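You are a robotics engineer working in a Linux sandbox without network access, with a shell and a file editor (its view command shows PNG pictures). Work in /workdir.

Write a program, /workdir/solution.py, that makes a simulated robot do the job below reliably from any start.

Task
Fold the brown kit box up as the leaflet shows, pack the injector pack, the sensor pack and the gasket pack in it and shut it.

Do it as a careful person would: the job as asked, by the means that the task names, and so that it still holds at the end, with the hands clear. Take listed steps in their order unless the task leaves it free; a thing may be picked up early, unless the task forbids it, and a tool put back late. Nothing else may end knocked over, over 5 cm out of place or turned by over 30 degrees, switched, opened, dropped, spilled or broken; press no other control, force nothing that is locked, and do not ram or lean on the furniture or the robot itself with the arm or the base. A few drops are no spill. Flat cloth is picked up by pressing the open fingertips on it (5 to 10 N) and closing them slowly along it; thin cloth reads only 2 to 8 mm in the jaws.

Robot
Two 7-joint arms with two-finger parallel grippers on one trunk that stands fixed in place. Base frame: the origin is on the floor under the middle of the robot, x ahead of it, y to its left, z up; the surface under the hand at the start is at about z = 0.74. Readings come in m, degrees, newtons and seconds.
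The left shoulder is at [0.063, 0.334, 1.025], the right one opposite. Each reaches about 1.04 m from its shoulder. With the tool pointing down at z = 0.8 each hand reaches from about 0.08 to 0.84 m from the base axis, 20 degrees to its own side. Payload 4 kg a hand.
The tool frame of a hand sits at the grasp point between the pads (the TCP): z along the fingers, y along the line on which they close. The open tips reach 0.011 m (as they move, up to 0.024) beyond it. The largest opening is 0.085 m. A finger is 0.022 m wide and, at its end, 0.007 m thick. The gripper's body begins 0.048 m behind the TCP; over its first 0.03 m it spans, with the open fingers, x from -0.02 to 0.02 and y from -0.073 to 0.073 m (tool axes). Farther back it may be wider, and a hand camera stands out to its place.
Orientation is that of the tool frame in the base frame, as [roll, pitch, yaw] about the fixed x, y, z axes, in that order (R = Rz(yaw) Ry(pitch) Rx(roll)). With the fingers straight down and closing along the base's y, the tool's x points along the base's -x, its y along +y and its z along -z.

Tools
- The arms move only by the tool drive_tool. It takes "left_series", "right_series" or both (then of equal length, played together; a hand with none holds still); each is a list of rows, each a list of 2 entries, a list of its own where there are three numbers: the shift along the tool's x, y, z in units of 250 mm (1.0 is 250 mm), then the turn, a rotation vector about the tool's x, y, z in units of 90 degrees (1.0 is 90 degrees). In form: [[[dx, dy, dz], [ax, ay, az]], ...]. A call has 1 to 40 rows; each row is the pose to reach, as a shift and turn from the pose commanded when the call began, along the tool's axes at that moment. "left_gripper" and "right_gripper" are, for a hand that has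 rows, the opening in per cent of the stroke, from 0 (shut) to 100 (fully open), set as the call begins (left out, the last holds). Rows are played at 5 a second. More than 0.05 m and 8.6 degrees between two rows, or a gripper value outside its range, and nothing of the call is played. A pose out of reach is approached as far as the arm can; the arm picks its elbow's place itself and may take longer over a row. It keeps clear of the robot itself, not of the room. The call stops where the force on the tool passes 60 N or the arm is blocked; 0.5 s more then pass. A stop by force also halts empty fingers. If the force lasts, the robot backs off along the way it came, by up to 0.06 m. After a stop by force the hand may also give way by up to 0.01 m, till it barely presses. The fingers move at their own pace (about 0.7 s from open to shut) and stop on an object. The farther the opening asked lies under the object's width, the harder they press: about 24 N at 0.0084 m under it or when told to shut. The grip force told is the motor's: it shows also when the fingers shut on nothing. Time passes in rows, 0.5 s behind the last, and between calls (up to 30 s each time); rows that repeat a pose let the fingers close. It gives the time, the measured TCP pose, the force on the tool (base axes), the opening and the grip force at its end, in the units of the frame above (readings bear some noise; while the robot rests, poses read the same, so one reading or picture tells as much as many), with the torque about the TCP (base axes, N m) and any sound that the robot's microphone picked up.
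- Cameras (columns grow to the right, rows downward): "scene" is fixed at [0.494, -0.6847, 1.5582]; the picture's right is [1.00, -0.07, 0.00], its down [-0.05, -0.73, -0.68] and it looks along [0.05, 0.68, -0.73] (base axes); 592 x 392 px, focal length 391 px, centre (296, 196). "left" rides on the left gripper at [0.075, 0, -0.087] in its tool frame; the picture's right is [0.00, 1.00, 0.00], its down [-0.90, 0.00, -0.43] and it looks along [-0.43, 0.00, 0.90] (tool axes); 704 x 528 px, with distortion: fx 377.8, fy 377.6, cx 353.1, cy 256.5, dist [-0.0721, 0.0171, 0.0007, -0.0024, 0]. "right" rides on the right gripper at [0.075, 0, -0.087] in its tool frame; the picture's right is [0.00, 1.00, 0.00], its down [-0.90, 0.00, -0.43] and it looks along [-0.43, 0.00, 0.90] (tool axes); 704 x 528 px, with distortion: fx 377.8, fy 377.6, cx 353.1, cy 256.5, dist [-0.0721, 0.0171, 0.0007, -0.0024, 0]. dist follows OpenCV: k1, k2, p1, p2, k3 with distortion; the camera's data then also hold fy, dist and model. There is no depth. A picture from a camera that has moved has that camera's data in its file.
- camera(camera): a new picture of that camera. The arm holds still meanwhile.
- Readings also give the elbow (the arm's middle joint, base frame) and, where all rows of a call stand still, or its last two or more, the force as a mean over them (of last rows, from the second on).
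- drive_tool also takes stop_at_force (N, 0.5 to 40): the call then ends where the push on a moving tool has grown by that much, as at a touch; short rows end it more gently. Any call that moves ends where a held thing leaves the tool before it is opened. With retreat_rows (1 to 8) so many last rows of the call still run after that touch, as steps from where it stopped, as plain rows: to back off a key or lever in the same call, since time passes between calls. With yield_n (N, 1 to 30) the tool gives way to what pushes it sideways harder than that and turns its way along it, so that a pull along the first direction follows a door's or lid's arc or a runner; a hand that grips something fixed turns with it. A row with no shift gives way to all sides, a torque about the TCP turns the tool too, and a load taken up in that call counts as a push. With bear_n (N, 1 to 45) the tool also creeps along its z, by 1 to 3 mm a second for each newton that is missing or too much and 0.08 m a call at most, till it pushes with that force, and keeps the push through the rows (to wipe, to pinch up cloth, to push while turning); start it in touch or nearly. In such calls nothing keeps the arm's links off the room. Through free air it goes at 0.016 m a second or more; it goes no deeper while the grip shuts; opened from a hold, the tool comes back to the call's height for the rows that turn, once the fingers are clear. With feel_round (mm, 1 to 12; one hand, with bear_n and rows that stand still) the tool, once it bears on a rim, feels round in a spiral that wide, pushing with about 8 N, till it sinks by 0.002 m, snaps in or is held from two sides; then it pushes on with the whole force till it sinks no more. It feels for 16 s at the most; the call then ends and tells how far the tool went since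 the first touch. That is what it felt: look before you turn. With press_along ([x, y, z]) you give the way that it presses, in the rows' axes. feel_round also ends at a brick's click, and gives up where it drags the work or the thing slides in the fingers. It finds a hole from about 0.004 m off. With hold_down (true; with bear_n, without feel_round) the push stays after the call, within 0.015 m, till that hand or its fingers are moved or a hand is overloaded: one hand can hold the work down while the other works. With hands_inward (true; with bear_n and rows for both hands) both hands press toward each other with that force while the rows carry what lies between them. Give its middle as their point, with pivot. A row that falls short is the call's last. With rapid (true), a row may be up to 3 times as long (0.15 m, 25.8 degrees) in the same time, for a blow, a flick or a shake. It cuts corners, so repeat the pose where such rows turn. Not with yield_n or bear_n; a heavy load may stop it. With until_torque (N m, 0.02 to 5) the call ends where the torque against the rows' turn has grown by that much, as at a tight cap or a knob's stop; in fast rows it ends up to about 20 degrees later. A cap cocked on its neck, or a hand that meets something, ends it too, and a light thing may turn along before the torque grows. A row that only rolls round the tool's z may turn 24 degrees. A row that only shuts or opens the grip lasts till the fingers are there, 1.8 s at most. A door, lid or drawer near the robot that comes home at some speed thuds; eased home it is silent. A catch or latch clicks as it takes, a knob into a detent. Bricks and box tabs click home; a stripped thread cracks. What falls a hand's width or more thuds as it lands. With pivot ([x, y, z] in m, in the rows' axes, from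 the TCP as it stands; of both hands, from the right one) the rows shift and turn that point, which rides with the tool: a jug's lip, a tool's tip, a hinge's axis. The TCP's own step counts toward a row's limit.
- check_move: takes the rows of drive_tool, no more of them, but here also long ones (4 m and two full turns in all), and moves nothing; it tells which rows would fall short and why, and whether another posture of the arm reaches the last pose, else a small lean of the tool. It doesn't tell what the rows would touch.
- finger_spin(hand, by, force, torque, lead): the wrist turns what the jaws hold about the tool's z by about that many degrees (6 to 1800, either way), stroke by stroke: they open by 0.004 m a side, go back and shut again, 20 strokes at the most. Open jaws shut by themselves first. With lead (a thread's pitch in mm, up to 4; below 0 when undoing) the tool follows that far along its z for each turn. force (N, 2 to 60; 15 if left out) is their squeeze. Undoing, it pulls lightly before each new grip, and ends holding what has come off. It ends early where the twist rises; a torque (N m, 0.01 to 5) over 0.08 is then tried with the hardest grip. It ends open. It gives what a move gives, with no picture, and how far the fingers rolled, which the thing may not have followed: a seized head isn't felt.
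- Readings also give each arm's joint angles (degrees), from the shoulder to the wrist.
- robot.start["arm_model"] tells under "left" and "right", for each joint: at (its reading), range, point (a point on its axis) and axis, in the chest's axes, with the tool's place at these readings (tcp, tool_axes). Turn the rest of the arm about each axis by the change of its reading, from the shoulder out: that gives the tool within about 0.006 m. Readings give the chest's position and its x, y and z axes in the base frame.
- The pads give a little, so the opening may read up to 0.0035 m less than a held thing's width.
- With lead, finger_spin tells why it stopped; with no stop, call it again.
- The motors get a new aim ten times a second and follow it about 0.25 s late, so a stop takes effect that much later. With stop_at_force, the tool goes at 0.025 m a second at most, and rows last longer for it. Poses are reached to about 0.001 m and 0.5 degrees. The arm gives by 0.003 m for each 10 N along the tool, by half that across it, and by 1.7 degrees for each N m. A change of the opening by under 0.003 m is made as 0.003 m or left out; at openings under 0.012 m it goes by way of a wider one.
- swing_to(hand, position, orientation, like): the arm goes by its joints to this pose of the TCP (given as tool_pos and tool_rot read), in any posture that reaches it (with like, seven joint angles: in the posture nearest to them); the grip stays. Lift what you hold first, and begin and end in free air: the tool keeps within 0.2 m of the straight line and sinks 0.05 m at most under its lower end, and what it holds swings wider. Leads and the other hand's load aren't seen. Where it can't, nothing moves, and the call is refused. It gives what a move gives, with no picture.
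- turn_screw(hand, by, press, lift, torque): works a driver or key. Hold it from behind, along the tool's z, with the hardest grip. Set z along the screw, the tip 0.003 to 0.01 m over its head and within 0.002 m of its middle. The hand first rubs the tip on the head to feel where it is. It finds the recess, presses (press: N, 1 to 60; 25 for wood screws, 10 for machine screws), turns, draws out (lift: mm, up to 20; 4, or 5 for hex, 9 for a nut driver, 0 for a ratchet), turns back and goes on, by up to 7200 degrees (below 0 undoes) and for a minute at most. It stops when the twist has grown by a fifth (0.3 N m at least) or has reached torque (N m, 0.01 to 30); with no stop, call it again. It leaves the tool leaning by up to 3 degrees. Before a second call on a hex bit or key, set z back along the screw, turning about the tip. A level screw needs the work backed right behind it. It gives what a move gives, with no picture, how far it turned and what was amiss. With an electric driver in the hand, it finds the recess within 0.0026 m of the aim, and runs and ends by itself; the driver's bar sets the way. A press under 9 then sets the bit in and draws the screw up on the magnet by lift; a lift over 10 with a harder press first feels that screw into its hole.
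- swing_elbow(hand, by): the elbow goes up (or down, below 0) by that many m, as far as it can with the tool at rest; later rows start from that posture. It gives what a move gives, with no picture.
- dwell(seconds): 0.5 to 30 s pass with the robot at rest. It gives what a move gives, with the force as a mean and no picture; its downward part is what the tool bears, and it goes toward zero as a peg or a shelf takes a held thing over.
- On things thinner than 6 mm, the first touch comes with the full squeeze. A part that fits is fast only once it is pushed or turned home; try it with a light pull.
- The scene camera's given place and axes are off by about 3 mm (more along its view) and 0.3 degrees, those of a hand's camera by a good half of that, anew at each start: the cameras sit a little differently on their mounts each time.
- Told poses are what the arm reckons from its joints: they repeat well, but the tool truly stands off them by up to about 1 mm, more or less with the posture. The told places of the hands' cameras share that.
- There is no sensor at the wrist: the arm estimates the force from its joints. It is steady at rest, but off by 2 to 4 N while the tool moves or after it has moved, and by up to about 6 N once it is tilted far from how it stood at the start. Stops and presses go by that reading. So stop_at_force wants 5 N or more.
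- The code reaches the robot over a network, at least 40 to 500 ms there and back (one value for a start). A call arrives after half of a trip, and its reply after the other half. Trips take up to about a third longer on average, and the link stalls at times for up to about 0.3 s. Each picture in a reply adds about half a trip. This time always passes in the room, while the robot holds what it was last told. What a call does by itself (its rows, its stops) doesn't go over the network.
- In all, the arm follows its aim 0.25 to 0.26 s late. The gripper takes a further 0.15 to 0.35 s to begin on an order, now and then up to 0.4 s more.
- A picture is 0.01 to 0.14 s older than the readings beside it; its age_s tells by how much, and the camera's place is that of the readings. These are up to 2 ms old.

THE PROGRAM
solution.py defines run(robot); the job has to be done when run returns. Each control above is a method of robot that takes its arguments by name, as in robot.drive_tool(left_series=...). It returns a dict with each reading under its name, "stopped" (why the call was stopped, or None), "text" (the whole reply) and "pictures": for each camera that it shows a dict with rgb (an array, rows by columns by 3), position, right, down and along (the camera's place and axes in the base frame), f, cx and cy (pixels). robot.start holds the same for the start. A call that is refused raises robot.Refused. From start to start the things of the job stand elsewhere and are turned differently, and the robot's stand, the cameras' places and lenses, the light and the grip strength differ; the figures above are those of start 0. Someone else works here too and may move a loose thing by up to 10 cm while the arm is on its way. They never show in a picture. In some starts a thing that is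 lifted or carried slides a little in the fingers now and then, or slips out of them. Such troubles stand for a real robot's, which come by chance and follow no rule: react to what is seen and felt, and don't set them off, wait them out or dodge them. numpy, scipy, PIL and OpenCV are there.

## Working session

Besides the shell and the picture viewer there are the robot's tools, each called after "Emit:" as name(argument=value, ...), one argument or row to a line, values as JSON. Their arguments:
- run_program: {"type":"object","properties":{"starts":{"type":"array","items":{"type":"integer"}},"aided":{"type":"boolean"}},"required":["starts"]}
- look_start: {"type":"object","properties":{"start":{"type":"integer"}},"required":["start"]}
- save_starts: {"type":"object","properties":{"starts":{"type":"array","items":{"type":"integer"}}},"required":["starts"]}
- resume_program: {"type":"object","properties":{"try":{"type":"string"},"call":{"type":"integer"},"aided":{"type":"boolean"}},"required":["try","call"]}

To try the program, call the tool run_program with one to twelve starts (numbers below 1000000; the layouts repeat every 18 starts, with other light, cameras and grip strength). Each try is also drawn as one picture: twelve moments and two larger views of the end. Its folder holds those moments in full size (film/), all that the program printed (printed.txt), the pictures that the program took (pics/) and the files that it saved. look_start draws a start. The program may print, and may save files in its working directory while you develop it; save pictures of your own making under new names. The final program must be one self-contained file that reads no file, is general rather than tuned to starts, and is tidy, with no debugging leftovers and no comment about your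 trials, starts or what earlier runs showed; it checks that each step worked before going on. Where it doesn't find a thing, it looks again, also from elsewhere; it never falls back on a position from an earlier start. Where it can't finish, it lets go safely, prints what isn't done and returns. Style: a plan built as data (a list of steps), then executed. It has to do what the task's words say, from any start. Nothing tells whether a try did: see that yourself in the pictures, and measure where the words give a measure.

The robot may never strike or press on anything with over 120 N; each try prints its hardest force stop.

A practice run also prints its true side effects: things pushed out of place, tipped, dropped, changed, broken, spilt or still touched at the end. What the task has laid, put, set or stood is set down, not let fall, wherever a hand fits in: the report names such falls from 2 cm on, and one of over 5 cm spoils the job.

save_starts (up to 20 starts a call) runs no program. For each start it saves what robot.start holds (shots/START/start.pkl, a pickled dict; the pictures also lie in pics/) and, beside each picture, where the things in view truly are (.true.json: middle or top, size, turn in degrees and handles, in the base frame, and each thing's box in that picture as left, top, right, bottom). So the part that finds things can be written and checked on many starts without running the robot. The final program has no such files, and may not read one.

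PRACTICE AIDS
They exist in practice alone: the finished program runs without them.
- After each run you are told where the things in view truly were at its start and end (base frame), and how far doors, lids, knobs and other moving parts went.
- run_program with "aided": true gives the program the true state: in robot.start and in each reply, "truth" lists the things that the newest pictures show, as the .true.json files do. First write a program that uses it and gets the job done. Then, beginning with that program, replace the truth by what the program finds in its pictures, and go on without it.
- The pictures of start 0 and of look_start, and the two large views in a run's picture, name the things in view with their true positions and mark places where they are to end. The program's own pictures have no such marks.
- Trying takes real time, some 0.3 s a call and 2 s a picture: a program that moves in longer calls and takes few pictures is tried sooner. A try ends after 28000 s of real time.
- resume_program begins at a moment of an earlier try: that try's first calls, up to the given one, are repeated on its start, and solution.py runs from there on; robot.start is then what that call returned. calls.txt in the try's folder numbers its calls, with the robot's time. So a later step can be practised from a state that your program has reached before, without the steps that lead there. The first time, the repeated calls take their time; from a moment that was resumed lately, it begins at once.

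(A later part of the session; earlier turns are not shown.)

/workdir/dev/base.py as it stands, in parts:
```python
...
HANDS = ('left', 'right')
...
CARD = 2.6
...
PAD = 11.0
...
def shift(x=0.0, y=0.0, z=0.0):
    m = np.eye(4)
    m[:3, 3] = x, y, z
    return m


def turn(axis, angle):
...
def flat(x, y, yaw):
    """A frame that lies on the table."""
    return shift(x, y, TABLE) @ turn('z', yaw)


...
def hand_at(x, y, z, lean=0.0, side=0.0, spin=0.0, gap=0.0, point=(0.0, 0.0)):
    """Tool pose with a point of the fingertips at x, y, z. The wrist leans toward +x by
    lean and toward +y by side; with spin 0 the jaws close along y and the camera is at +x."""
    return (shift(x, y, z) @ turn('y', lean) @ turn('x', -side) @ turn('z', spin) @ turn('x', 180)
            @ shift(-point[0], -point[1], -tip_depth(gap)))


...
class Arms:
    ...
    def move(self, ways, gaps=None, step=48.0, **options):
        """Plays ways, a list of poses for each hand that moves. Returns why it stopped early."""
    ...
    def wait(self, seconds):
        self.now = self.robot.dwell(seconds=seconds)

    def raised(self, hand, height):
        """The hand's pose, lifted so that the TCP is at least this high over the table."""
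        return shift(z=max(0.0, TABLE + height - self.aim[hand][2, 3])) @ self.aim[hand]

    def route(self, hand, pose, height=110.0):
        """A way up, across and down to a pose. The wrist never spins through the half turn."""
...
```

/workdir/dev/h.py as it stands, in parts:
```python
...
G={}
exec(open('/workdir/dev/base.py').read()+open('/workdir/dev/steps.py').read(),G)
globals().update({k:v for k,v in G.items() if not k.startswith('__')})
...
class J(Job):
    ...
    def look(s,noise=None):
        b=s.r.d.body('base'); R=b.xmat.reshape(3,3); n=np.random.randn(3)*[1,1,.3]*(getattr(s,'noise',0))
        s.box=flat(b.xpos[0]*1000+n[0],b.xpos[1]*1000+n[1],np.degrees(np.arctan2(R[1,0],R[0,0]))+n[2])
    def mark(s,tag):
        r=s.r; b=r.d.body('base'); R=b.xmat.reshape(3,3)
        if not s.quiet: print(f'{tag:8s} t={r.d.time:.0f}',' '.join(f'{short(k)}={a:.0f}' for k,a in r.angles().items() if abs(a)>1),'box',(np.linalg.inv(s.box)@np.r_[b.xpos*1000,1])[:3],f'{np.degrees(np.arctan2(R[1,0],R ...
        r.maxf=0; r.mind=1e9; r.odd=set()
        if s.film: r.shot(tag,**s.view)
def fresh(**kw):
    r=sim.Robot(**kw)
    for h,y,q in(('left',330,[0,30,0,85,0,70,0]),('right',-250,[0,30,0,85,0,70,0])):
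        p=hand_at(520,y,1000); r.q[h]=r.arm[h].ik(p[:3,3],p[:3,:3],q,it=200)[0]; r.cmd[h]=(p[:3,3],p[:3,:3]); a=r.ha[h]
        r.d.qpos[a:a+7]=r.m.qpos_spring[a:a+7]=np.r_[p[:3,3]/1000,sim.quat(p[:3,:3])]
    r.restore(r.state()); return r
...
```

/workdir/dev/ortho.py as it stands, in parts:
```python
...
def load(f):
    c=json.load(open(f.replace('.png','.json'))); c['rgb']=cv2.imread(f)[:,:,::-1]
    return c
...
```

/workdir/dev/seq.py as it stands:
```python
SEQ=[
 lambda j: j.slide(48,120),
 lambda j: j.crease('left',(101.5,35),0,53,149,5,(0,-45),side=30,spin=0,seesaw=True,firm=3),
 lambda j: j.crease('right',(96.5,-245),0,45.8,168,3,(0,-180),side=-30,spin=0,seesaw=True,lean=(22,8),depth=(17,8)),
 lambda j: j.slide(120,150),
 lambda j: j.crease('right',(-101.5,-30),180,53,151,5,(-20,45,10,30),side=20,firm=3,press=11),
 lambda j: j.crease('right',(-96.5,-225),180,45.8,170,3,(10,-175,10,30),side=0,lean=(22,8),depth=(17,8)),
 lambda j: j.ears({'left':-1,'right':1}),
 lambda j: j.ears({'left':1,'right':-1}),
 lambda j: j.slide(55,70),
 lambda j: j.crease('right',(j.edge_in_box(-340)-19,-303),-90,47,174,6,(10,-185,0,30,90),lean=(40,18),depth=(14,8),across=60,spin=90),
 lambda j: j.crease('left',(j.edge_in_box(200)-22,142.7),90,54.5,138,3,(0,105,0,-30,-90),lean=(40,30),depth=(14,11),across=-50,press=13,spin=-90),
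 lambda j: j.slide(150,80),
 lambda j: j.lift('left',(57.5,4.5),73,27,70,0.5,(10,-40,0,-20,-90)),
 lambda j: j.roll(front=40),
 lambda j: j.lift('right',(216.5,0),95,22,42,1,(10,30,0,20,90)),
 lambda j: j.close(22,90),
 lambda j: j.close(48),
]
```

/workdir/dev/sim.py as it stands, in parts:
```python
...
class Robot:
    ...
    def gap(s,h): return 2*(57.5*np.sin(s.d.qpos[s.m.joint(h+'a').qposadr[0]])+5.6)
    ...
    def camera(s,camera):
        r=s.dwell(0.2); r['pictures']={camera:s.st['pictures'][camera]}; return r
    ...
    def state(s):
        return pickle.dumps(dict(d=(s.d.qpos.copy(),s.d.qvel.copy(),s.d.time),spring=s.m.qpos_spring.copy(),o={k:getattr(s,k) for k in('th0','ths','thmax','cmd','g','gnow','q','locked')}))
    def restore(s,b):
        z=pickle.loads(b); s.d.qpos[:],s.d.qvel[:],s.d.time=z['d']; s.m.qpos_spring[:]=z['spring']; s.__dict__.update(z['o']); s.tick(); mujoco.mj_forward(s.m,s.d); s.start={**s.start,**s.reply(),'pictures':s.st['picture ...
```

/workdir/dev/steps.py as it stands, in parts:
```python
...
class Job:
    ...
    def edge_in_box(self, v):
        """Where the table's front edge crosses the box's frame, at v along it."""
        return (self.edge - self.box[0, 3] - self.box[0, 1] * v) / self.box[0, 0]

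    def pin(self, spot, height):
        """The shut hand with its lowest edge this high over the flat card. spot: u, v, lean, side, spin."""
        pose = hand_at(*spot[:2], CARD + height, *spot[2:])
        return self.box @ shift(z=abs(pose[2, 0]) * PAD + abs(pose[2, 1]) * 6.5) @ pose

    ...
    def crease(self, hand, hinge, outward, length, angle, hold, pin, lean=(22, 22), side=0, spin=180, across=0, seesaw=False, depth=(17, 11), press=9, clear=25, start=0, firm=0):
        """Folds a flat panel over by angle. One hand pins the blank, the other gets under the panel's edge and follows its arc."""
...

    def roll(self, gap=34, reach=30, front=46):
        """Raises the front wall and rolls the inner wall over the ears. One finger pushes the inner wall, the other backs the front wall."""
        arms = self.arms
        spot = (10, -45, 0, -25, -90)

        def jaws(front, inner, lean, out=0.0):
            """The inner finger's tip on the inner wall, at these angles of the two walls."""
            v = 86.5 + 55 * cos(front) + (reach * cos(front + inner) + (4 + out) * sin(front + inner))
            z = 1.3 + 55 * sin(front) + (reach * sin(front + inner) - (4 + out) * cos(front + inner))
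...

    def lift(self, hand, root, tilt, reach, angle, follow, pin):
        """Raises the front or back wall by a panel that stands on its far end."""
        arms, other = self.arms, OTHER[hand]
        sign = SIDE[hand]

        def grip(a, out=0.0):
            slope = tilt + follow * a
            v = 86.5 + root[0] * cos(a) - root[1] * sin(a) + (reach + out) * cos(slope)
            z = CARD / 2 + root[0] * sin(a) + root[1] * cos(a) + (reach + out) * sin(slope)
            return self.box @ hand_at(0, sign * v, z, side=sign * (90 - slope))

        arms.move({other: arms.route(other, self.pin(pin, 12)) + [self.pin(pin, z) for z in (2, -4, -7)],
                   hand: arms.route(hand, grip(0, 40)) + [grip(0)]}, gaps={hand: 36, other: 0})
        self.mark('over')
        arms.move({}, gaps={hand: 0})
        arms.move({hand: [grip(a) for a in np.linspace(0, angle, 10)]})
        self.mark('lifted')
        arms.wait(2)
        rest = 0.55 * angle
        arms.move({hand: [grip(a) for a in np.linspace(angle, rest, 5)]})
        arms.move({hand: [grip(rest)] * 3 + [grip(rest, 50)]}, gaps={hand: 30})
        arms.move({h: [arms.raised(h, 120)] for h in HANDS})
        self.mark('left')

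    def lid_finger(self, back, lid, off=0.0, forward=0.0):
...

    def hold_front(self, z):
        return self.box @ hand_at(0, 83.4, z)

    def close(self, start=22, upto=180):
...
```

```bash
cd /workdir; cat /tmp/a3.py; cat dev/sim.py
```

```text
exec(open('/workdir/dev/h.py').read()); exec(open('/workdir/dev/seq.py').read())
import sys
xe=int(sys.argv[1])
r=fresh(x=xe+190,y=100,yaw=-5,xe=xe); j=J(r); j.quiet=True
r.m.opt.noslip_iterations=4
j.arms.note=lambda: (print('   !',j.arms.now['text']) if j.arms.now['text'] else None, j.arms.now.update(text=''))
for i,f in enumerate(SEQ[:14]):
    j.mark=lambda t:None
    f(j); j.quiet=False; J.mark(j,str(i)); j.look(); pickle.dump(r.state(),open(f'/tmp/c{xe}_{i}.pkl','wb'))
"""local replica: box + two floating grippers with the robot API"""
import numpy as np, mujoco, pickle, cv2, sys, os
from scipy.spatial.transform import Rotation as Rot
sys.path.insert(0,os.path.dirname(__file__))
from kin import Arm
T=2.6
def mir(P): return [(-u,v) for u,v in P][::-1]
def rect(u0,u1,v0,v1): return [(u0,v0),(u1,v0),(u1,v1),(u0,v1)]
EAR=[(104.7,83.5),(153,83.5),(153,123),(143,143.5),(104.7,143.5)]
WING=[(96.5,-147),(98,-147),(106,-148.5),(115,-153),(124,-162),(133,-175),(142.3,-196),(142.3,-278),(98,-296),(96.5,-296)]
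fl=lambda P:[(u,-v) for u,v in P]
PAN={ # name: parent, hinge point, axis, outline, hinge length
 'left side':('base',(101.5,0),(0,-1),rect(101.5,154.5,-83.5,83.5),167),
 'right side':('base',(-101.5,0),(0,1),rect(-154.5,-101.5,-83.5,83.5),167),
 'left front ear':('left side',(128,83.5),(1,0),EAR,48),
 'right front ear':('right side',(-128,83.5),(1,0),mir(EAR),48),
 'left back ear':('left side',(128,-83.5),(-1,0),fl(EAR),48),
 'right back ear':('right side',(-128,-83.5),(-1,0),fl(mir(EAR)),48),
 'front wall':('base',(0,86.5),(1,0),rect(-103,103,86.5,139.6),203),
 'wall top':('front wall',(0,139.6),(1,0),rect(-98.5,98.5,139.6,145.8),197),
 'inner wall':('wall top',(0,145.8),(1,0),[(-98.5,145.8),(98.5,145.8),(96,197.),(-96,197.)],197),
 'back wall':('base',(0,-86.5),(-1,0),rect(-101.5,101.5,-139.7,-86.5),203),
 'lid':('back wall',(0,-139.7),(-1,0),rect(-96.5,96.5,-303,-139.7),196),
 'lid flap':('lid',(0,-303),(-1,0),[(-93,-303),(93,-303),(90,-335),(80,-350),(-80,-350),(-90,-335)],186),
 'left lid wing':('lid',(96.5,-220),(0,-1),WING,149),
 'right lid wing':('lid',(-96.5,-220),(0,1),mir(WING),149)}
PACKS={'injector pack':((90,40,27),'0.9 0.4 0.1 1'),'sensor pack':((65,48,26),'0.1 0.6 0.3 1'),'gasket pack':((75,52,20),'0.9 0.8 0.1 1')}
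def f(*a): return ' '.join(f'{x/1000:.6f}' for x in a)
def build(xe,mu_pad=0.9,mu_card=0.5,ch=1.0):
    meshes=[]
    def mesh(V):
        n=f'm{len(meshes)}'; meshes.append(f'<mesh name="{n}" vertex="{f(*np.ravel(V))}"/>'); return n
    def prism(P,o): return mesh([(u-o[0],v-o[1],z) for u,v in P for z in (-T/2,T/2)])
    def body(n,o):
        out=''
        for k,(par,h,ax,P,L) in PAN.items():
            if par==n:
                out+=f'<body name="{k}" pos="{f(h[0]-o[0],h[1]-o[1],0)}"><joint name="{k}" axis="{ax[0]} {ax[1]} 0" damping="{0.004*L/167}" armature="1e-4"/><geom name="{k}" class="card" type="mesh" mesh="{prism(P,h)}"/>'
                if k=='inner wall':
                    for sg in (-1,1): out+=f'<geom class="card" type="box" size="{f(17,1.5,1.3)}" pos="{f(56*sg,199-h[1],0)}"/>'
                out+=body(k,h)+'</body>'
        return out
    floor=''.join(f'<geom name="base{i}" class="card" type="box" size="{f((b-a)/2,(d-c)/2,1.3)}" pos="{f((a+b)/2,(c+d)/2,0)}"/>' for i,(a,b,c,d) in enumerate([(-101.5,101.5,-86.5,77.5),(-101.5,101.5,82.3,86.5),(-38,38,77.5,82.3),(74,101.5,77.5,82.3),(-101.5,-74,77.5,82.3)]))
    box=f'<body name="base" pos="0.55 0.1 0.7413"><freejoint name="base"/>{floor}{body("base",(0,0))}</body>'
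    hands='';eq='';act=''
    for h in ('left','right'):
        fing=''
        for sg,n in ((1,'a'),(-1,'b')):
            # finger frame: origin at link end; pad face at y=-7.6, tip at z=50.5
            Y=lambda y:sg*(y-7.6)
            pad=mesh([(x*(11-c),Y(y),50.5-z) for x in(-1,1) for y,z,c in ((0,37,0),(6.75,37,0),(0,ch,0),(6.75,ch,0),(ch,0,ch),(6.75-ch,0,ch))])
            back=mesh([(x*7.5,Y(y),50.5-z) for x in(-1,1) for y,z in ((6,5.6),(11,5.6),(13,8),(13,45),(6,45))])
            foll=mesh([(x*13.5,Y(y),50.5-z) for x in(-1,1) for y,z in ((8,38),(24,38),(31,46),(31,62),(12,56))])
            link=mesh([(x*19,sg*y,z) for x in(-1,1) for y,z in ((-6,0),(6,0),(6,60),(-6,60))])
            coup=mesh([(x*11,sg*y,z) for x in(-1,1) for y,z in ((20,-8),(50,8),(50,24),(24,58),(12,50))])
            fing+=f'''<body pos="{f(0,sg*13.2,-84.1)}" gravcomp="1"><joint name="{h}{n}" axis="{-sg} 0 0" range="-5.59 41" solreflimit="0.004 1" solimplimit="0.99 0.999 0.001" armature="0.002" damping="0.05"/><geom class="hand" type="mesh" mesh="{link}"/><geom class="hand" type="mesh" mesh="{coup}"/>
              <body pos="{f(0,0,57.5)}" gravcomp="1"><joint name="{h}{n}2" axis="{sg} 0 0" armature="0.002" damping="0.01"/><geom name="{h} pad {n}" class="hand" type="mesh" mesh="{pad}" friction="{mu_pad} 0.005 0.0001" priority="1" rgba="0.45 0.45 0.5 1"/><geom name="{h} back {n}" class="hand" type="mesh" mesh="{back}"/><geom name="{h} foll {n}" class="hand" type="mesh" mesh="{foll}"/></body></body>'''
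            eq+=f'<joint joint1="{h}{n}2" joint2="{h}{n}" polycoef="0 1 0 0 0" solref="0.004 1" solimp="0.99 0.999 0.001"/>'
        eq+=f'<joint joint1="{h}b" joint2="{h}a" polycoef="0 1 0 0 0" solref="0.004 1" solimp="0.99 0.999 0.001"/>'
        act+=f'<position name="{h}" joint="{h}a" kp="60" kv="1" forcerange="-2.8 2.8"/>'
        hands+=f'''<body name="{h}" gravcomp="1"><inertial pos="0 0 0" mass="1.5" diaginertia="0.02 0.02 0.02"/>
          <joint name="{h}x" type="slide" axis="1 0 0" stiffness="1400" damping="110"/><joint type="slide" axis="0 1 0" stiffness="1400" damping="110"/><joint type="slide" axis="0 0 1" stiffness="2000" damping="140"/><joint type="ball" stiffness="34" damping="2"/>
          <body gravcomp="1"><geom name="{h} palm" class="hand" type="box" size="{f(20,32,15)}" pos="{f(0,0,-86)}"/>
          <geom name="{h} body" class="hand" type="cylinder" size="{f(38,25)}" pos="{f(0,0,-125)}"/>
          <geom name="{h} blk" class="hand" type="box" size="{f(11.5,18,18)}" pos="{f(-43.5,0,-100)}"/>
          <geom name="{h} cam" class="hand" type="box" size="{f(16.5,21,15.5)}" pos="{f(81.5,0,-97.5)}"/>
          <geom name="{h} vis" class="hand" type="box" size="{f(42,45,11)}" pos="{f(43,0,-154)}" rgba="0.9 0.9 0.9 1"/>
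          <geom name="{h} wrist" class="hand" type="capsule" size="{f(46,60)}" pos="{f(0,0,-250)}" rgba="0.9 0.9 0.9 1"/>
          </body>{fing}</body>'''
    packs=''.join(f'<body name="{k}" pos="{0.5+0.15*i} 0.55 {0.74+s[2]/2000}"><freejoint name="{k}"/><geom name="{k}" type="box" size="{f(*np.array(s)/2)}" mass="0.04" rgba="{c}" friction="0.5"/></body>' for i,(k,(s,c)) in enumerate(PACKS.items()))
    return f'''<mujoco><option timestep="0.002" integrator="implicitfast" cone="elliptic" impratio="10" noslip_iterations="2"><flag multiccd="enable"/></option>
    <default><geom solref="0.004 1" solimp="0.99 0.999 0.0005"/><default class="card"><geom density="170" friction="{mu_card}" rgba="0.75 0.58 0.4 1" contype="1" conaffinity="1"/></default>
    <default class="hand"><geom rgba="0.25 0.25 0.25 1" friction="0.5" contype="2" conaffinity="5" mass="0.01"/></default></default>
    <asset>{''.join(meshes)}</asset><worldbody><geom name="table" type="box" size="0.4 0.9 0.015" pos="{xe/1000+0.4} 0 0.725" friction="0.5" rgba="0.2 0.4 0.6 1"/>
    {box}{packs}{hands}</worldbody><equality>{eq}</equality><actuator>{act}</actuator></mujoco>'''
def quat(R): q=Rot.from_matrix(R).as_quat(); return np.r_[q[3],q[:3]]
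def seg_dist(a,b,c,d):
    t=np.linspace(0,1,12)[:,None]; A=a+(b-a)*t; B=c+(d-c)*t
    return np.linalg.norm(A[:,None]-B[None],axis=2).min()
class Refused(Exception): pass
class Robot:
    Refused=Refused
    def __init__(s,x=560,y=80,yaw=0,xe=385,start=10,stiff=1.,keep=0.,mu_pad=0.9,mu_card=0.5,ch=1.,ik=True,packs=None):
        s.m=m=mujoco.MjModel.from_xml_string(build(xe,mu_pad,mu_card,ch)); s.d=d=mujoco.MjData(m)
        s.xe=xe; s.st=pickle.load(open(f'/workdir/shots/{start}/start.pkl','rb')); s.use_ik=ik
        s.arm={h:Arm(s.st,h) for h in('left','right')}; s.q={h:s.arm[h].q0.copy() for h in s.arm}
        s.names=list(PAN); s.jid=np.array([m.joint(k).id for k in PAN]); s.qa=m.jnt_qposadr[s.jid]; s.da=m.jnt_dofadr[s.jid]
        s.L=np.array([v[4] for v in PAN.values()])/167*stiff; s.th0=np.zeros(14); s.thmax=np.zeros(14); s.ths=np.zeros(14); s.keep=keep
        d.qpos[:7]=np.r_[x/1000,y/1000,0.7413,quat(Rot.from_euler('z',yaw,degrees=True).as_matrix())]
        for k,(px,py,pa) in (packs or {'injector pack':(700,400,70),'sensor pack':(540,450,100),'gasket pack':(650,-400,40)}).items():
            a=m.joint(k).qposadr[0]; d.qpos[a:a+2]=px/1000,py/1000; d.qpos[a+3:a+7]=quat(Rot.from_euler('z',pa,degrees=True).as_matrix())
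        s.cmd={}; s.aim={}; s.ha={h:m.joint(h+'x').qposadr[0] for h in s.arm}; s.g={}; s.gnow={}
        for h in s.arm:
            p,R,_,_=s.arm[h].fk(s.q[h]); s.cmd[h]=(p,R); a=s.ha[h]; d.qpos[a:a+7]=np.r_[p/1000,quat(R)]; m.qpos_spring[a:a+7]=d.qpos[a:a+7]
            s.g[h]=s.gnow[h]=85.
            for n in('a','b','a2','b2'): d.qpos[m.joint(h+n).qposadr[0]]=s.phi(85)
        s.locked=False; s.film=[]; s.maxf=0; s.warned=set(); s.lock_force=10; s.odd=set(); s.mind=1e9
        s.tick(); mujoco.mj_forward(m,d); s.start=s.reply(); s.start['arm_model']=s.st['arm_model']; s.start['pictures']=s.st['pictures']
    def phi(s,g): return np.arcsin((g/2-5.6)/57.5)
    def angles(s): return dict(zip(s.names,np.degrees(s.d.qpos[s.qa])))
    def tick(s):
        m,d=s.m,s.d; th=np.degrees(d.qpos[s.qa]); s.thmax=np.maximum(s.thmax,np.abs(th))
        dm=np.clip((s.thmax-12)/15,0,1); k=s.L*np.where(s.thmax<12,0.02,np.maximum(0.003,0.24/np.maximum(s.thmax,1)*(1-dm)+0.003*dm*1.0))
        t0=np.maximum(s.th0,np.where(th>12,(0.53+s.keep)*th-13,-99)); c=(0.6+s.keep)*th-11
        t0=np.where((c>t0)&(th-t0>20)&(th>12),t0+(c-t0)*0.01/3,t0); t0=np.minimum(t0,th+32); s.th0=t0
        s.ths=np.clip(s.ths,th-1.5,th+1.5); kf=s.L*0.027*(0.1+0.9*dm)/1.5
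        m.jnt_stiffness[s.jid]=(k+kf)*57.3; m.qpos_spring[s.qa]=np.radians((k*t0+kf*s.ths)/(k+kf))
        for h in s.arm:
            s.gnow[h]+=np.clip(s.g[h]-s.gnow[h],-1.2,1.2); d.actuator(h).ctrl[0]=s.phi(s.gnow[h]-(3 if s.g[h]==0 else 0))
    def meas(s,h):
        b=s.d.body(h); return b.xpos*1000,b.xmat.reshape(3,3).copy()
    def force(s,h):
        a=s.ha[h]; return (s.d.qpos[a:a+3]-s.m.qpos_spring[a:a+3])*np.array([1400,1400,2000])
    def cforce(s,h):
        mujoco.mj_rnePostConstraint(s.m,s.d); b=s.m.body(h).id
        return s.d.cfrc_ext[b:b+6,3:].sum(0)
    def gap(s,h): return 2*(57.5*np.sin(s.d.qpos[s.m.joint(h+'a').qposadr[0]])+5.6)
    def truth(s):
        b=s.d.body('base'); R=b.xmat.reshape(3,3)
        out=[dict(name='brown kit box',centre=list(b.xpos),yaw=round(180+np.degrees(np.arctan2(R[1,0],R[0,0])),1),tilt=round(np.degrees(np.arccos(min(1,R[2,2])))))]
        out+=[dict(name='brown kit box '+k,now=a) for k,a in s.angles().items()]
        for k,(sz,_) in PACKS.items():
            b=s.d.body(k); R=b.xmat.reshape(3,3); out.append(dict(name=k,centre=list(b.xpos),yaw=np.degrees(np.arctan2(R[1,0],R[0,0])),tilt=np.degrees(np.arccos(min(1,R[2,2])))))
        return out
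    def reply(s,stopped=None,text=''):
        r=dict(stopped=stopped,text=text+(' sound: '+s.sound if getattr(s,'sound','') else ''),time=s.d.time,pictures={},truth=s.truth()); s.sound=''
        r['chest position']=s.st['chest position']
        for h in s.arm:
            p,R=s.meas(h); r[h+'_tool_pos']=list(p/1000); r[h+'_tool_rot']=list(Rot.from_matrix(R).as_euler('xyz',degrees=True))
            r[h+'_wrist_force']=list(s.cforce(h)); r[h+'_finger_gap']=s.gap(h)/1000; r[h+'_joint angles']=list(s.q[h]); r[h+'_finger_force']=abs(s.d.actuator(h).force[0])/0.115; r[h+'_moment']=[0,0,0]
        return r
    def step(s):
        s.tick(); mujoco.mj_step(s.m,s.d,nstep=5)
    def setaim(s,h,p,q): a=s.ha[h]; s.m.qpos_spring[a:a+3]=p/1000; s.m.qpos_spring[a+3:a+7]=q
    def watch(s):
        for c in s.d.contact:
            a,b=s.m.geom(c.geom[0]).name,s.m.geom(c.geom[1]).name
            for x,y,g in ((a,b,c.geom[0]),(b,a,c.geom[1])):
                if s.m.geom_contype[g]==2 and ' pad ' not in x and ' back ' not in x: s.odd.add(f'{x or "link"}~{y}')
    def dwell(s,seconds):
        for _ in range(int(seconds*100)): s.step()
        return s.reply()
    def reach(s,rows):
        txt=''
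        if not s.use_ik: return txt
        n=max(len(w) for w in rows.values())
        for i in range(n):
            for h,w in rows.items():
                s.q[h],ep,er=s.arm[h].ik(*w[i],s.q[h],it=30)
                if ep>1 or er>0.5: txt=f'{h} out of reach row {i} by {ep:.0f} mm {er:.0f} deg q={np.round(s.q[h])}'
            C={}
            for h in s.arm:
                p,R,P,_=s.arm[h].fk(s.q[h]); C[h]=[(P[3],P[5],46),(P[5],p-R[:,2]*110,46),(p-R[:,2]*60-R[:,1]*50,p-R[:,2]*60+R[:,1]*50,22),(p-R[:,2]*97+R[:,0]*80,p-R[:,2]*154+R[:,0]*55,28),(p-R[:,2]*60,p+R[:,2]*10,14)]
            s.mind=min(s.mind,min(seg_dist(a,b,c,d)-r1-r2 for a,b,r1 in C['left'] for c,d,r2 in C['right']))
        return txt
    def play(s,rows,dt,stop=None):
        n=max(len(w) for w in rows.values()); prev=dict(s.cmd); f0={h:s.cforce(h) for h in rows}
        for i in range(n):
            k=dt
            if stop: k=max(dt,int(max(np.linalg.norm(w[i][0]-prev[h][0]) for h,w in rows.items())/25*100))
            t=np.arange(1,k+1)/k; seq={}
            for h,w in rows.items():
                (p0,R0),(p1,R1)=prev[h],w[i]; r0=Rot.from_matrix(R0)
                Q=(r0*Rot.from_rotvec(t[:,None]*Rot.from_matrix(R0.T@R1).as_rotvec())).as_quat()[:,[3,0,1,2]]
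                seq[h]=(p0+(p1-p0)*t[:,None],Q); prev[h]=w[i]
            for j in range(k):
                for h,(P,Q) in seq.items(): s.setaim(h,P[j],Q[j])
                s.step()
                if j%4==3:
                    F={h:s.cforce(h) for h in rows}; s.maxf=max(s.maxf,*[np.linalg.norm(x) for x in F.values()])
                    if any(np.linalg.norm(F[h])>60 or (stop and np.linalg.norm(F[h]-f0[h])>stop) for h in rows):
                        for _ in range(10): s.step()
                        for h in s.arm: s.cmd[h]=s.meas(h); s.setaim(h,s.cmd[h][0],quat(s.cmd[h][1]))
                        return f'force at row {i+1}'
            s.watch()
            if s.rec: s.rec(s)
        s.cmd=prev
    rec=None
    def drive_tool(s,left_series=None,right_series=None,left_gripper=None,right_gripper=None,stop_at_force=None,**kw):
        rows={}
        for h,w,g in (('left',left_series,left_gripper),('right',right_series,right_gripper)):
            if w is None: continue
            assert 1<=len(w)<=40
            p,R=s.cmd[h]; rows[h]=[(p+R@np.array(a)*250,R@Rot.from_rotvec(np.array(b)*np.pi/2).as_matrix()) for a,b in w]
            for (p0,R0),(p1,R1) in zip([s.cmd[h]]+rows[h],rows[h]):
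                if np.linalg.norm(p1-p0)>50.01 or np.degrees(Rot.from_matrix(R0.T@R1).magnitude())>8.61: raise Refused('row too long')
            if g is not None: assert 0<=g<=100; s.g[h]=g*0.85
        txt=s.reach(rows); st=s.play(rows,20,stop_at_force)
        for _ in range(60): s.step()
        return s.reply(st,txt+(st or ''))
    def swing_to(s,hand,position,orientation,like=None):
        p=np.array(position)*1000; R=Rot.from_euler('xyz',orientation,degrees=True).as_matrix()
        q,ep,er=s.arm[hand].ik(p,R,like if like is not None else s.q[hand],it=200)
        if ep>1: raise Refused('unreachable')
        s.q[hand]=q; s.play({hand:[(p,R)]},200); return s.dwell(0.5)
    def camera(s,camera):
        r=s.dwell(0.2); r['pictures']={camera:s.st['pictures'][camera]}; return r
    def render(s,eye,at,W=400,H=300,fov=35):
        eye=np.array(eye)/1000.; z=np.array(at)/1000.-eye; z/=np.linalg.norm(z); x=np.cross(z,[0,0,1.]); x/=np.linalg.norm(x); y=np.cross(z,x)
        fo=W/2/np.tan(np.radians(fov/2)); X,Y=np.meshgrid((np.arange(W)-W/2)/fo,(np.arange(H)-H/2)/fo)
        V=z+X[...,None]*x+Y[...,None]*y; V/=np.linalg.norm(V,axis=2)[...,None]; n=W*H
        gid=np.zeros(n,np.int32); dist=np.zeros(n); nor=np.zeros(n*3)
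        mujoco.mj_multiRay(s.m,s.d,eye,V.ravel(),None,1,-1,gid,dist,nor,n,1e9)
        nor=nor.reshape(-1,3); sh=0.5+0.3*np.abs(nor@np.array([0.35,0.5,0.8]))+0.25*np.abs(nor@z)
        im=np.where(gid[:,None]>=0,s.m.geom_rgba[gid,:3]*sh[:,None],0.85).reshape(H,W,3); G=gid.reshape(H,W)
        e=np.zeros((H,W),bool); e[1:]|=G[1:]!=G[:-1]; e[:,1:]|=G[:,1:]!=G[:,:-1]; im[e]*=0.55
        return (np.clip(im,0,1)*255).astype(np.uint8)
    def shot(s,tag,eye=(-420,420,380),at=(0,0,30),**kw):
        b=s.d.body('base'); R=b.xmat.reshape(3,3); yaw=np.arctan2(R[1,0],R[0,0]); B=Rot.from_euler('z',yaw).as_matrix(); o=np.r_[b.xpos[:2]*1000,740]
        im=s.render(o+B@np.array(eye),o+B@np.array(at),**kw); cv2.putText(im,str(tag),(4,14),0,0.5,(200,0,0),1); s.film.append(im)
    def save(s,fn='/tmp/f.png',cols=4):
        F=s.film+[np.zeros_like(s.film[0])]*(-len(s.film)%cols)
        cv2.imwrite(fn,np.vstack([np.hstack(F[i:i+cols]) for i in range(0,len(F),cols)])[:,:,::-1]); s.film=[]
    def state(s):
        return pickle.dumps(dict(d=(s.d.qpos.copy(),s.d.qvel.copy(),s.d.time),spring=s.m.qpos_spring.copy(),o={k:getattr(s,k) for k in('th0','ths','thmax','cmd','g','gnow','q','locked')}))
    def restore(s,b):
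        z=pickle.loads(b); s.d.qpos[:],s.d.qvel[:],s.d.time=z['d']; s.m.qpos_spring[:]=z['spring']; s.__dict__.update(z['o']); s.tick(); mujoco.mj_forward(s.m,s.d); s.start={**s.start,**s.reply(),'pictures':s.st['pictures']}
```

```bash
cd /workdir; python3 - <<'EOF'
s=open('dev/steps.py').read()
a=s.index("    def roll(self"); b=s.index("    def lift(self")
new='''    def astride(self, front, height, gap, off=0.0, lean=0.0):
        """The open hand over the front wall, the outer fingertip at this height of its outer face."""
        return (self.box @ shift(0, 86.5, CARD / 2) @ turn('x', front - 90)
                @ hand_at(0, CARD / 2 + off, height - CARD / 2, side=lean, gap=gap, point=(0, -gap / 2)))

    def roll(self, front=48):
        """Raises the front wall with one finger and rolls the inner wall over the ears with the other."""
        arms, astride = self.arms, self.astride
        spot = (10, -45, 0, -25, -90)
        arms.move({'right': arms.route('right', self.pin(spot, 12)) + [self.pin(spot, z) for z in (2, -4, -7)],
                   'left': arms.route('left', astride(front, 80, 46, 7, 15), 140) + [astride(front, 44, 46, 7, 15)]}, gaps={'left': 46, 'right': 0})
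        self.mark('set')
        arms.move({'left': [astride(a, 44, 46, np.interp(a, (front, front + 12), (7, -1)), 15) for a in np.linspace(front, 90, 8)]})
        self.mark('raise')
        arms.move({'left': [astride(90, 37, 46, 0, 12), astride(90, 31, 46, 0, 8)]})
        self.mark('down')
        arms.move({'left': [astride(90, z, 32, 0, 6) for z in (31, 30, 26, 22)]}, gaps={'left': 32})
        self.mark('32')
        arms.move({'left': [astride(90, z, 24, 0, 2) for z in (22, 21, 17, 14)]}, gaps={'left': 24})
        self.mark('24')
        arms.move({'left': [astride(90, z, 22) for z in (12, 10)], 'right': [shift(z=20) @ arms.aim['right'], arms.raised('right', 120)]})
        arms.move({'left': [astride(90, 10, 14)] * 4}, gaps={'left': 0})
        self.mark('shut')
        for _ in range(8):
            if arms.gap('left') < 10:
                break
            arms.wait(1.5)
            self.mark('wait')
        arms.move({'left': [astride(90, 10, 9)] * 2})
        self.mark('mid')
        arms.wait(2)
        self.mark('wait')
        arms.move({'left': [astride(90, 10, 9)] * 4 + [astride(90, 70, 9)]}, gaps={'left': 24})
        self.mark('open')

    def seat(self):
        arms = self.arms

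        def top(z):
            return self.box @ hand_at(0, 83.4, z, spin=90)

        arms.move({'left': arms.route('left', top(70), 90)}, gaps={'left': 0})
        for z in (54, 50, 46, 42):
            arms.move({'left': [top(z)] * 2})
            self.mark('press')
        arms.move({'left': [top(60), top(90)]})
        self.mark('left')

    def carry(self, inset, y):
        arms = self.arms
        goal = flat(self.edge + inset, y, 0)

        def grip(frame, z):
            return frame @ hand_at(0, 83.4, z)

        arms.move({'left': arms.route('left', grip(self.box, 70)) + [grip(self.box, 30)]}, gaps={'left': 32})
        arms.move({}, gaps={'left': 0})
        self.mark('held')
        arms.move({'left': [grip(goal, 30)]}, step=20)
        arms.move({'left': [grip(goal, 30)] * 3 + [grip(goal, 100)]}, gaps={'left': 32})
        self.box = goal
        self.mark('left')

'''
s=s[:a]+new+s[b:]
a=s.index("    def hold_front(self")
s=s[:a]+'''    def close(self, start=48):
        arms = self.arms
        def stop(off):
            return self.box @ hand_at(0, 87.8 + off, 22, side=30, spin=90, point=(-PAD, 0))
        arms.move({'left': arms.route('left', stop(10)) + [stop(0.5)],
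                   'right': arms.route('right', self.lid_finger(start - 5, 0, 25), 230)}, gaps={'left': 0, 'right': 0})
        self.mark('set')
        arms.move({'right': [self.lid_finger(start - 5, 0, 8)] + [self.lid_finger(a, 0) for a in np.linspace(start - 5, 90, 10)]})
        self.mark('back')
        for aa in (np.linspace(5, 50, 10), (55, 60, 65), (69, 72, 75), (78, 81, 84), (87, 90), (92,), (94,)):
            arms.move({'right': [self.lid_finger(90, a) for a in aa]})
            self.mark('lid')
        arms.wait(4)
        arms.move({'right': [self.lid_finger(90, 90, 5), self.lid_finger(90, 90, 20), self.lid_finger(90, 90, 80)], 'left': [stop(10), shift(z=100) @ stop(20)]})
        self.mark('left')
        arms.wait(5)
        self.mark('wait')
'''
open('dev/steps.py','w').write(s)
s=open('dev/seq.py').read()
a=s.index(" lambda j: j.crease('left',(j.edge_in_box(200)")
s=s[:a]+''' lambda j: j.crease('left',(j.edge_in_box(200)-22,145.8),90,51.7,68,0,(30,136.5,0,0,-90),lean=(40,40),depth=(14,14),press=11,spin=-90),
 lambda j: j.crease('left',(0,145.8),90,51.7,172,3,(0,20,0,-30,-90),lean=(40,8),depth=(14,18),spin=-90,start=25,press=7),
 lambda j: j.crease('left',(j.edge_in_box(140)-22,86.5),90,57,90,3,(10,-20,0,-30,-90),lean=(40,25),depth=(14,16),across=-50,spin=-90),
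 lambda j: j.roll(),
 lambda j: j.seat(),
 lambda j: j.crease('right',(j.edge_in_box(-300)-19,-86.5),-90,216.5,90,3,(10,10,0,30,90),lean=(40,25),depth=(14,20),across=60,spin=90),
 lambda j: j.carry(150,80),
 lambda j: j.close(48),
]
'''
open('dev/seq.py','w').write(s)
EOF
cat > /tmp/a4.py <<'EOF'
exec(open('/workdir/dev/h.py').read()); exec(open('/workdir/dev/seq.py').read())
import sys,os
xe=int(sys.argv[1]); a=int(sys.argv[2]); b=int(sys.argv[3])
r=fresh(x=xe+190,y=100,yaw=-5,xe=xe); r.m.opt.noslip_iterations=4
if a: r.restore(pickle.load(open(f'/tmp/c{xe}_{a-1}.pkl','rb')))
j=J(r); j.arms.aim={h:np.r_[np.c_[r.cmd[h][1],r.cmd[h][0]],[[0,0,0,1]]] for h in HANDS}
j.arms.note=lambda: (print('   !',j.arms.now['text']) if j.arms.now['text'] else None, j.arms.now.update(text=''))
for i in range(a,b):
    print('step',i); SEQ[i](j); j.look(); pickle.dump(r.state(),open(f'/tmp/c{xe}_{i}.pkl','wb'))
EOF
ls /tmp/c*_9.pkl; time python3 /tmp/a4.py 350 10 18 2>&1 | cut -c1-260
```

```text
/tmp/c300_9.pkl
/tmp/c450_9.pkl
Traceback (most recent call last):
  File "/tmp/a4.py", line 5, in <module>
    if a: r.restore(pickle.load(open(f'/tmp/c{xe}_{a-1}.pkl','rb')))
                                ~~~~^^^^^^^^^^^^^^^^^^^^^^^^^^^^^^
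FileNotFoundError: [Errno 2] No such file or directory: '/tmp/c350_9.pkl'
real	0m0.527s
user	0m0.542s
sys	0m0.087s
```

```bash
cd /workdir; (python3 /tmp/a4.py 450 10 18 2>&1 | cut -c1-230 > /tmp/o450.txt &) ; time python3 /tmp/a4.py 300 10 18 2>&1 | cut -c1-230 | sed 's/LBE=[0-9]* //;s/RBE=[0-9]* //;s/LLW=[0-9]* //;s/RLW=[0-9]* //'; sleep 5; grep -n '!\|Error\|Failed' /tmp/o450.txt
```

```text
step 10
set      t=143 LS=75 RS=81 LFE=82 RFE=77 LF=91 box [-0.   0.   1.3] 0.0 F [0. 0. 0.] [ 0.  0. 22.] max 22 d 68 
folded   t=145 LS=75 RS=81 LFE=82 RFE=77 WT=3 IW=60 LF=91 box [ 2.4 -1.8  1.4] 1.0 F [-0.4  2.9 -3.5] [ 0.  -4.8 22.3] max 7 d 37 
left     t=148 LS=75 RS=81 LFE=82 RFE=77 IW=28 LF=91 box [ 2.4 -1.5  1.3] 1.0 F [0. 0. 0.] [0. 0. 0.] max 24 d 43 
step 11
set      t=151 LS=75 RS=81 LFE=82 RFE=77 IW=28 LF=91 box [-0.   0.   1.3] -0.0 F [0. 0. 0.] [ 0. -0. 13.] max 13 d 56 
folded   t=155 LS=75 RS=82 LFE=82 RFE=82 WT=11 IW=151 LF=91 box [-0.  -0.4  1.3] 0.0 F [-0.1  4.3 10.9] [ 0.  -0.2 13. ] max 12 d 64 
left     t=161 LS=75 RS=81 LFE=82 RFE=80 IW=85 LF=91 box [-0.  -0.4  1.3] 0.0 F [0. 0. 0.] [0. 0. 0.] max 13 d 74 
step 12
set      t=163 LS=75 RS=81 LFE=82 RFE=80 IW=85 LF=91 box [-0.   0.   1.3] -0.0 F [0. 0. 0.] [ 0.  -0.1 16.9] max 17 d 140 
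   ! left out of reach row 5 by 11 mm 1 deg q=[-53.  60. -44. 145. -10.  -1.  31.]
folded   t=166 LS=76 RS=81 LFE=93 RFE=89 FW=85 IW=83 LF=91 box [-0.  -0.8  1.3] 0.1 F [-2.   5.1  0.8] [ 0.  -1.2 17. ] max 9 d 109 
left     t=172 LS=75 RS=81 LFE=86 RFE=86 FW=46 IW=83 LF=91 box [ 0.1 -0.9  1.3] 0.1 F [0. 0. 0.] [0. 0. 0.] max 17 d 118 
step 13
set      t=174 LS=75 RS=81 LFE=86 RFE=86 FW=46 WT=4 IW=94 LF=91 box [-0.  -0.   1.3] 0.0 F [-0.   0.7  2.6] [-0.  -0.  13.1] max 13 d 146 
raise    t=176 LS=80 RS=81 LFE=121 RFE=90 FW=90 WT=2 IW=92 LF=91 box [-0.  -0.   1.3] 0.0 F [-0.   1.9  5.5] [ 0.  -0.  13.1] max 6 d 73 
down     t=177 LS=82 RS=81 LFE=127 RFE=103 FW=92 WT=6 IW=89 LF=91 box [-0.  -0.   1.3] 0.0 F [-0.  -0.5 34.9] [-0.  -0.  13.1] max 35 d 61 
32       t=178 LS=83 RS=81 LFE=128 RFE=103 FW=92 WT=4 IW=91 LF=91 box [-0.  -0.   1.3] -0.0 F [  0.2 -11.2  54.1] [-0.   0.  13.1] max 55 d 65 
   ! force at row 1
24       t=179 LS=83 RS=81 LFE=128 RFE=102 FW=92 IW=94 LF=91 box [-0.  -0.1  2. ] 0.0 F [-0.1  1.9  4.2] [ 0.  -0.2  0.6] max 63 d 63 
   ! force at row 1
   ! force at row 1
shut     t=181 LS=83 RS=81 LFE=130 RFE=102 FW=92 WT=1 IW=94 LF=91 box [-0.  -1.1  1.9] 0.0 F [-0.   1.7  4.1] [0. 0. 0.] max 74 d 42 
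wait     t=183 LS=84 RS=81 LFE=131 RFE=102 FW=92 WT=1 IW=95 LF=91 box [-0.  -1.1  1.9] 0.0 F [-0.   2.2  4.1] [0. 0. 0.] max 0 d 1000000000 
wait     t=184 LS=84 RS=82 LFE=131 RFE=103 FW=92 WT=1 IW=95 LF=91 box [-0.1 -1.8  1.8] 0.0 F [-0.   2.   4.2] [0. 0. 0.] max 0 d 1000000000 
wait     t=186 LS=84 RS=82 LFE=132 RFE=103 FW=92 WT=1 IW=95 LF=91 box [-0.1 -2.2  1.8] 0.0 F [-0.2  1.9  4.2] [0. 0. 0.] max 0 d 1000000000 
wait     t=187 LS=84 RS=82 LFE=132 RFE=102 FW=92 WT=1 IW=95 LF=91 box [-0.1 -2.7  1.7] 0.0 F [-0.4  2.1  4.2] [0. 0. 0.] max 0 d 1000000000 
wait     t=189 LS=85 RS=82 LFE=132 RFE=101 FW=92 WT=1 IW=95 LF=91 box [-0.1 -3.2  1.5] 0.0 F [-0.1  1.9  3.9] [0. 0. 0.] max 0 d 1000000000 
wait     t=190 LS=85 RS=82 LFE=133 RFE=101 FW=92 WT=1 IW=96 LF=91 box [-0.1 -3.7  1.4] 0.0 F [-0.1  2.1  4. ] [0. 0. 0.] max 0 d 1000000000 
wait     t=192 LS=85 RS=82 LFE=134 RFE=100 FW=92 WT=1 IW=96 LF=91 box [-0.1 -4.3  1.4] -0.0 F [-0.2  1.7  3.8] [0. 0. 0.] max 0 d 1000000000 
wait     t=193 LS=86 RS=82 LFE=134 RFE=99 FW=91 WT=2 IW=96 LF=91 box [-0.1 -4.5  1.3] -0.0 F [-0.1  1.9  3.7] [0. 0. 0.] max 0 d 1000000000 
   ! force at row 1
mid      t=194 LS=86 RS=82 LFE=134 RFE=98 FW=91 WT=2 IW=96 LF=91 box [-0.1 -4.5  1.9] 0.0 F [-0.   1.4  3.3] [0. 0. 0.] max 77 d 49 
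wait     t=196 LS=86 RS=82 LFE=135 RFE=98 FW=91 WT=2 IW=96 LF=91 box [-0.1 -4.9  1.8] 0.0 F [-0.1  1.6  3.3] [0. 0. 0.] max 0 d 1000000000 
   ! force at row 2
open     t=197 LS=86 RS=81 LFE=135 RFE=97 FW=91 WT=2 IW=96 LF=91 box [-0.1 -4.8  1.7] 0.0 F [-0.   1.5  2.7] [0. 0. 0.] max 67 d 42 
step 14
press    t=201 LS=82 RS=81 LFE=84 RFE=86 FW=46 WT=5 IW=108 LF=91 box [ 52.7 -14.    1.4] 26.4 F [-0.8  0.9  6.5] [0. 0. 0.] max 7 d 47 
press    t=202 LS=84 RS=83 LFE=84 RFE=86 FW=44 WT=6 IW=109 LF=91 box [ 52.7 -14.    1.4] 26.4 F [-1.6  2.3 12.1] [0. 0. 0.] max 13 d 86 
press    t=203 LS=86 RS=85 LFE=84 RFE=87 FW=42 WT=6 IW=112 LF=91 box [ 52.7 -14.    1.4] 26.4 F [-2.4  3.9 16.4] [0. 0. 0.] max 17 d 85 
press    t=204 LS=90 RS=89 LFE=86 RFE=89 FW=39 WT=6 IW=116 LF=91 box [ 52.7 -14.    1.4] 26.4 F [-3.3  5.7 18.3] [0. 0. 0.] max 20 d 83 
left     t=205 LS=82 RS=86 LFE=84 RFE=85 FW=44 IW=85 LF=91 box [ 55.7 -19.9   1.3] 26.4 F [0. 0. 0.] [0. 0. 0.] max 13 d 86 
step 15
set      t=209 LS=82 RS=86 LFE=84 RFE=85 FW=44 IW=85 LF=91 box [0.  0.  1.3] -0.0 F [ 0.  -0.1 20.9] [ 0.1 -0.4 40.1] max 40 d 82 
   ! force at row 4
folded   t=211 LS=82 RS=86 LFE=84 RFE=85 FW=44 IW=85 LF=91 box [0.  0.  1.3] -0.0 F [0.  0.  0.1] [0. 0. 0.] max 100 d 250 
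left     t=217 LS=82 RS=86 LFE=84 RFE=85 FW=44 IW=85 LF=91 box [0.  0.  1.3] -0.0 F [0. 0. 0.] [0. 0. 0.] max 0 d 267 
step 16
held     t=222 LS=79 RS=85 LFE=96 RFE=96 FW=32 WT=10 IW=140 LF=91 box [-0.  -5.4  1.3] 0.0 F [-1.2  2.3  6.8] [0. 0. 0.] max 17 d 381 
left     t=225 LS=79 RS=84 LFE=86 RFE=86 FW=37 IW=85 LF=91 box [ 20.6 -10.3   1.3] 15.8 F [0. 0. 0.] [0. 0. 0.] max 11 d 408 
step 17
set      t=229 LS=79 RS=84 LFE=86 RFE=86 FW=13 WT=10 IW=150 BW=-2 L=-1 LF=91 box [ 0.  -1.9 20.9] 0.0 F [-1.   3.3  7.6] [-0.   0.   0.1] max 11 d 356 
back     t=232 LS=79 RS=84 LFE=87 RFE=87 FW=18 WT=10 IW=150 BW=-1 LF=95 box [-0.  -1.5 27.5] -0.0 F [-0.5  1.8  8.1] [0. 0. 0.] max 3 d 218 {'right foll a~lid flap', 'right foll b~lid flap'}
lid      t=234 LS=79 RS=84 LFE=87 RFE=87 FW=18 WT=10 IW=150 BW=-1 LF=95 box [ 0.  -2.4 27.8] -0.0 F [-0.2  0.6  8.5] [0. 0. 0.] max 0 d 100 
lid      t=235 LS=79 RS=84 LFE=87 RFE=87 FW=18 WT=10 IW=150 BW=-1 LF=95 box [ 0.  -2.8 27.9] 0.0 F [-0.1  0.3  8.6] [0. 0. 0.] max 0 d 78 
lid      t=237 LS=79 RS=84 LFE=87 RFE=87 FW=18 WT=9 IW=150 BW=-1 LF=95 box [ 0.4 -4.4 28.2] 0.1 F [ 0.3 -0.6  9. ] [0. 0. 0.] max 0 d 68 
lid      t=238 LS=79 RS=84 LFE=87 RFE=87 FW=18 WT=9 IW=149 BW=-1 LF=95 box [ 0.4 -4.6 28.1] 0.1 F [ 1.2 -3.7 10.7] [0. 0. 0.] max 0 d 54 
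lid      t=239 LS=79 RS=84 LFE=87 RFE=87 FW=18 WT=9 IW=149 BW=-1 LF=95 box [ 0.4 -4.8 28.1] 0.1 F [ 0.4 -1.   9.2] [0. 0. 0.] max 0 d 45 
lid      t=240 LS=79 RS=84 LFE=87 RFE=87 FW=18 WT=9 IW=149 BW=-1 LF=95 box [ 0.4 -4.9 28.1] 0.1 F [ 0.4 -1.1  9.2] [0. 0. 0.] max 0 d 43 
lid      t=240 LS=79 RS=84 LFE=87 RFE=87 FW=18 WT=9 IW=149 BW=-1 LF=95 box [ 0.4 -5.  28.1] 0.1 F [ 0.4 -1.2  9.2] [0. 0. 0.] max 0 d 41 
left     t=246 LS=79 RS=84 LFE=86 RFE=86 FW=34 IW=88 LF=95 box [  0.4 -10.8   1.4] 0.1 F [0. 0. 0.] [0. 0. 0.] max 11 d 52 
wait     t=251 LS=79 RS=84 LFE=86 RFE=86 FW=34 IW=88 LF=95 box [  0.4 -10.8   1.3] 0.1 F [0. 0. 0.] [0. 0. 0.] max 0 d 1000000000 
18:   ! force at row 2
20:   ! force at row 1
21:   ! force at row 1
31:   ! force at row 1
34:   ! force at row 2
44:   ! force at row 3
real	0m12.280s
user	0m12.141s
sys	0m0.080s
```

```bash
cd /workdir; cat > /tmp/run.py <<'EOF'
def run(robot):
    robot.start['truth']=robot.camera(camera='right')['truth']
    j=J(robot,352)
    for i in range(10,15):
        print('step',i,'call'); SEQ[i](j); j.look(['right'])
EOF
cat dev/base.py dev/steps.py dev/real.py dev/seq.py /tmp/run.py > solution.py; sed -n 76,84p runs/019_start10/calls.txt
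```

```text
76 191.0 s drive_tool
77 196.3 s drive_tool
78 202.9 s dwell
79 205.5 s drive_tool
80 210.0 s drive_tool
81 210.1 s camera
82 210.2 s camera
83 215.7 s drive_tool
84 220.1 s drive_tool
```

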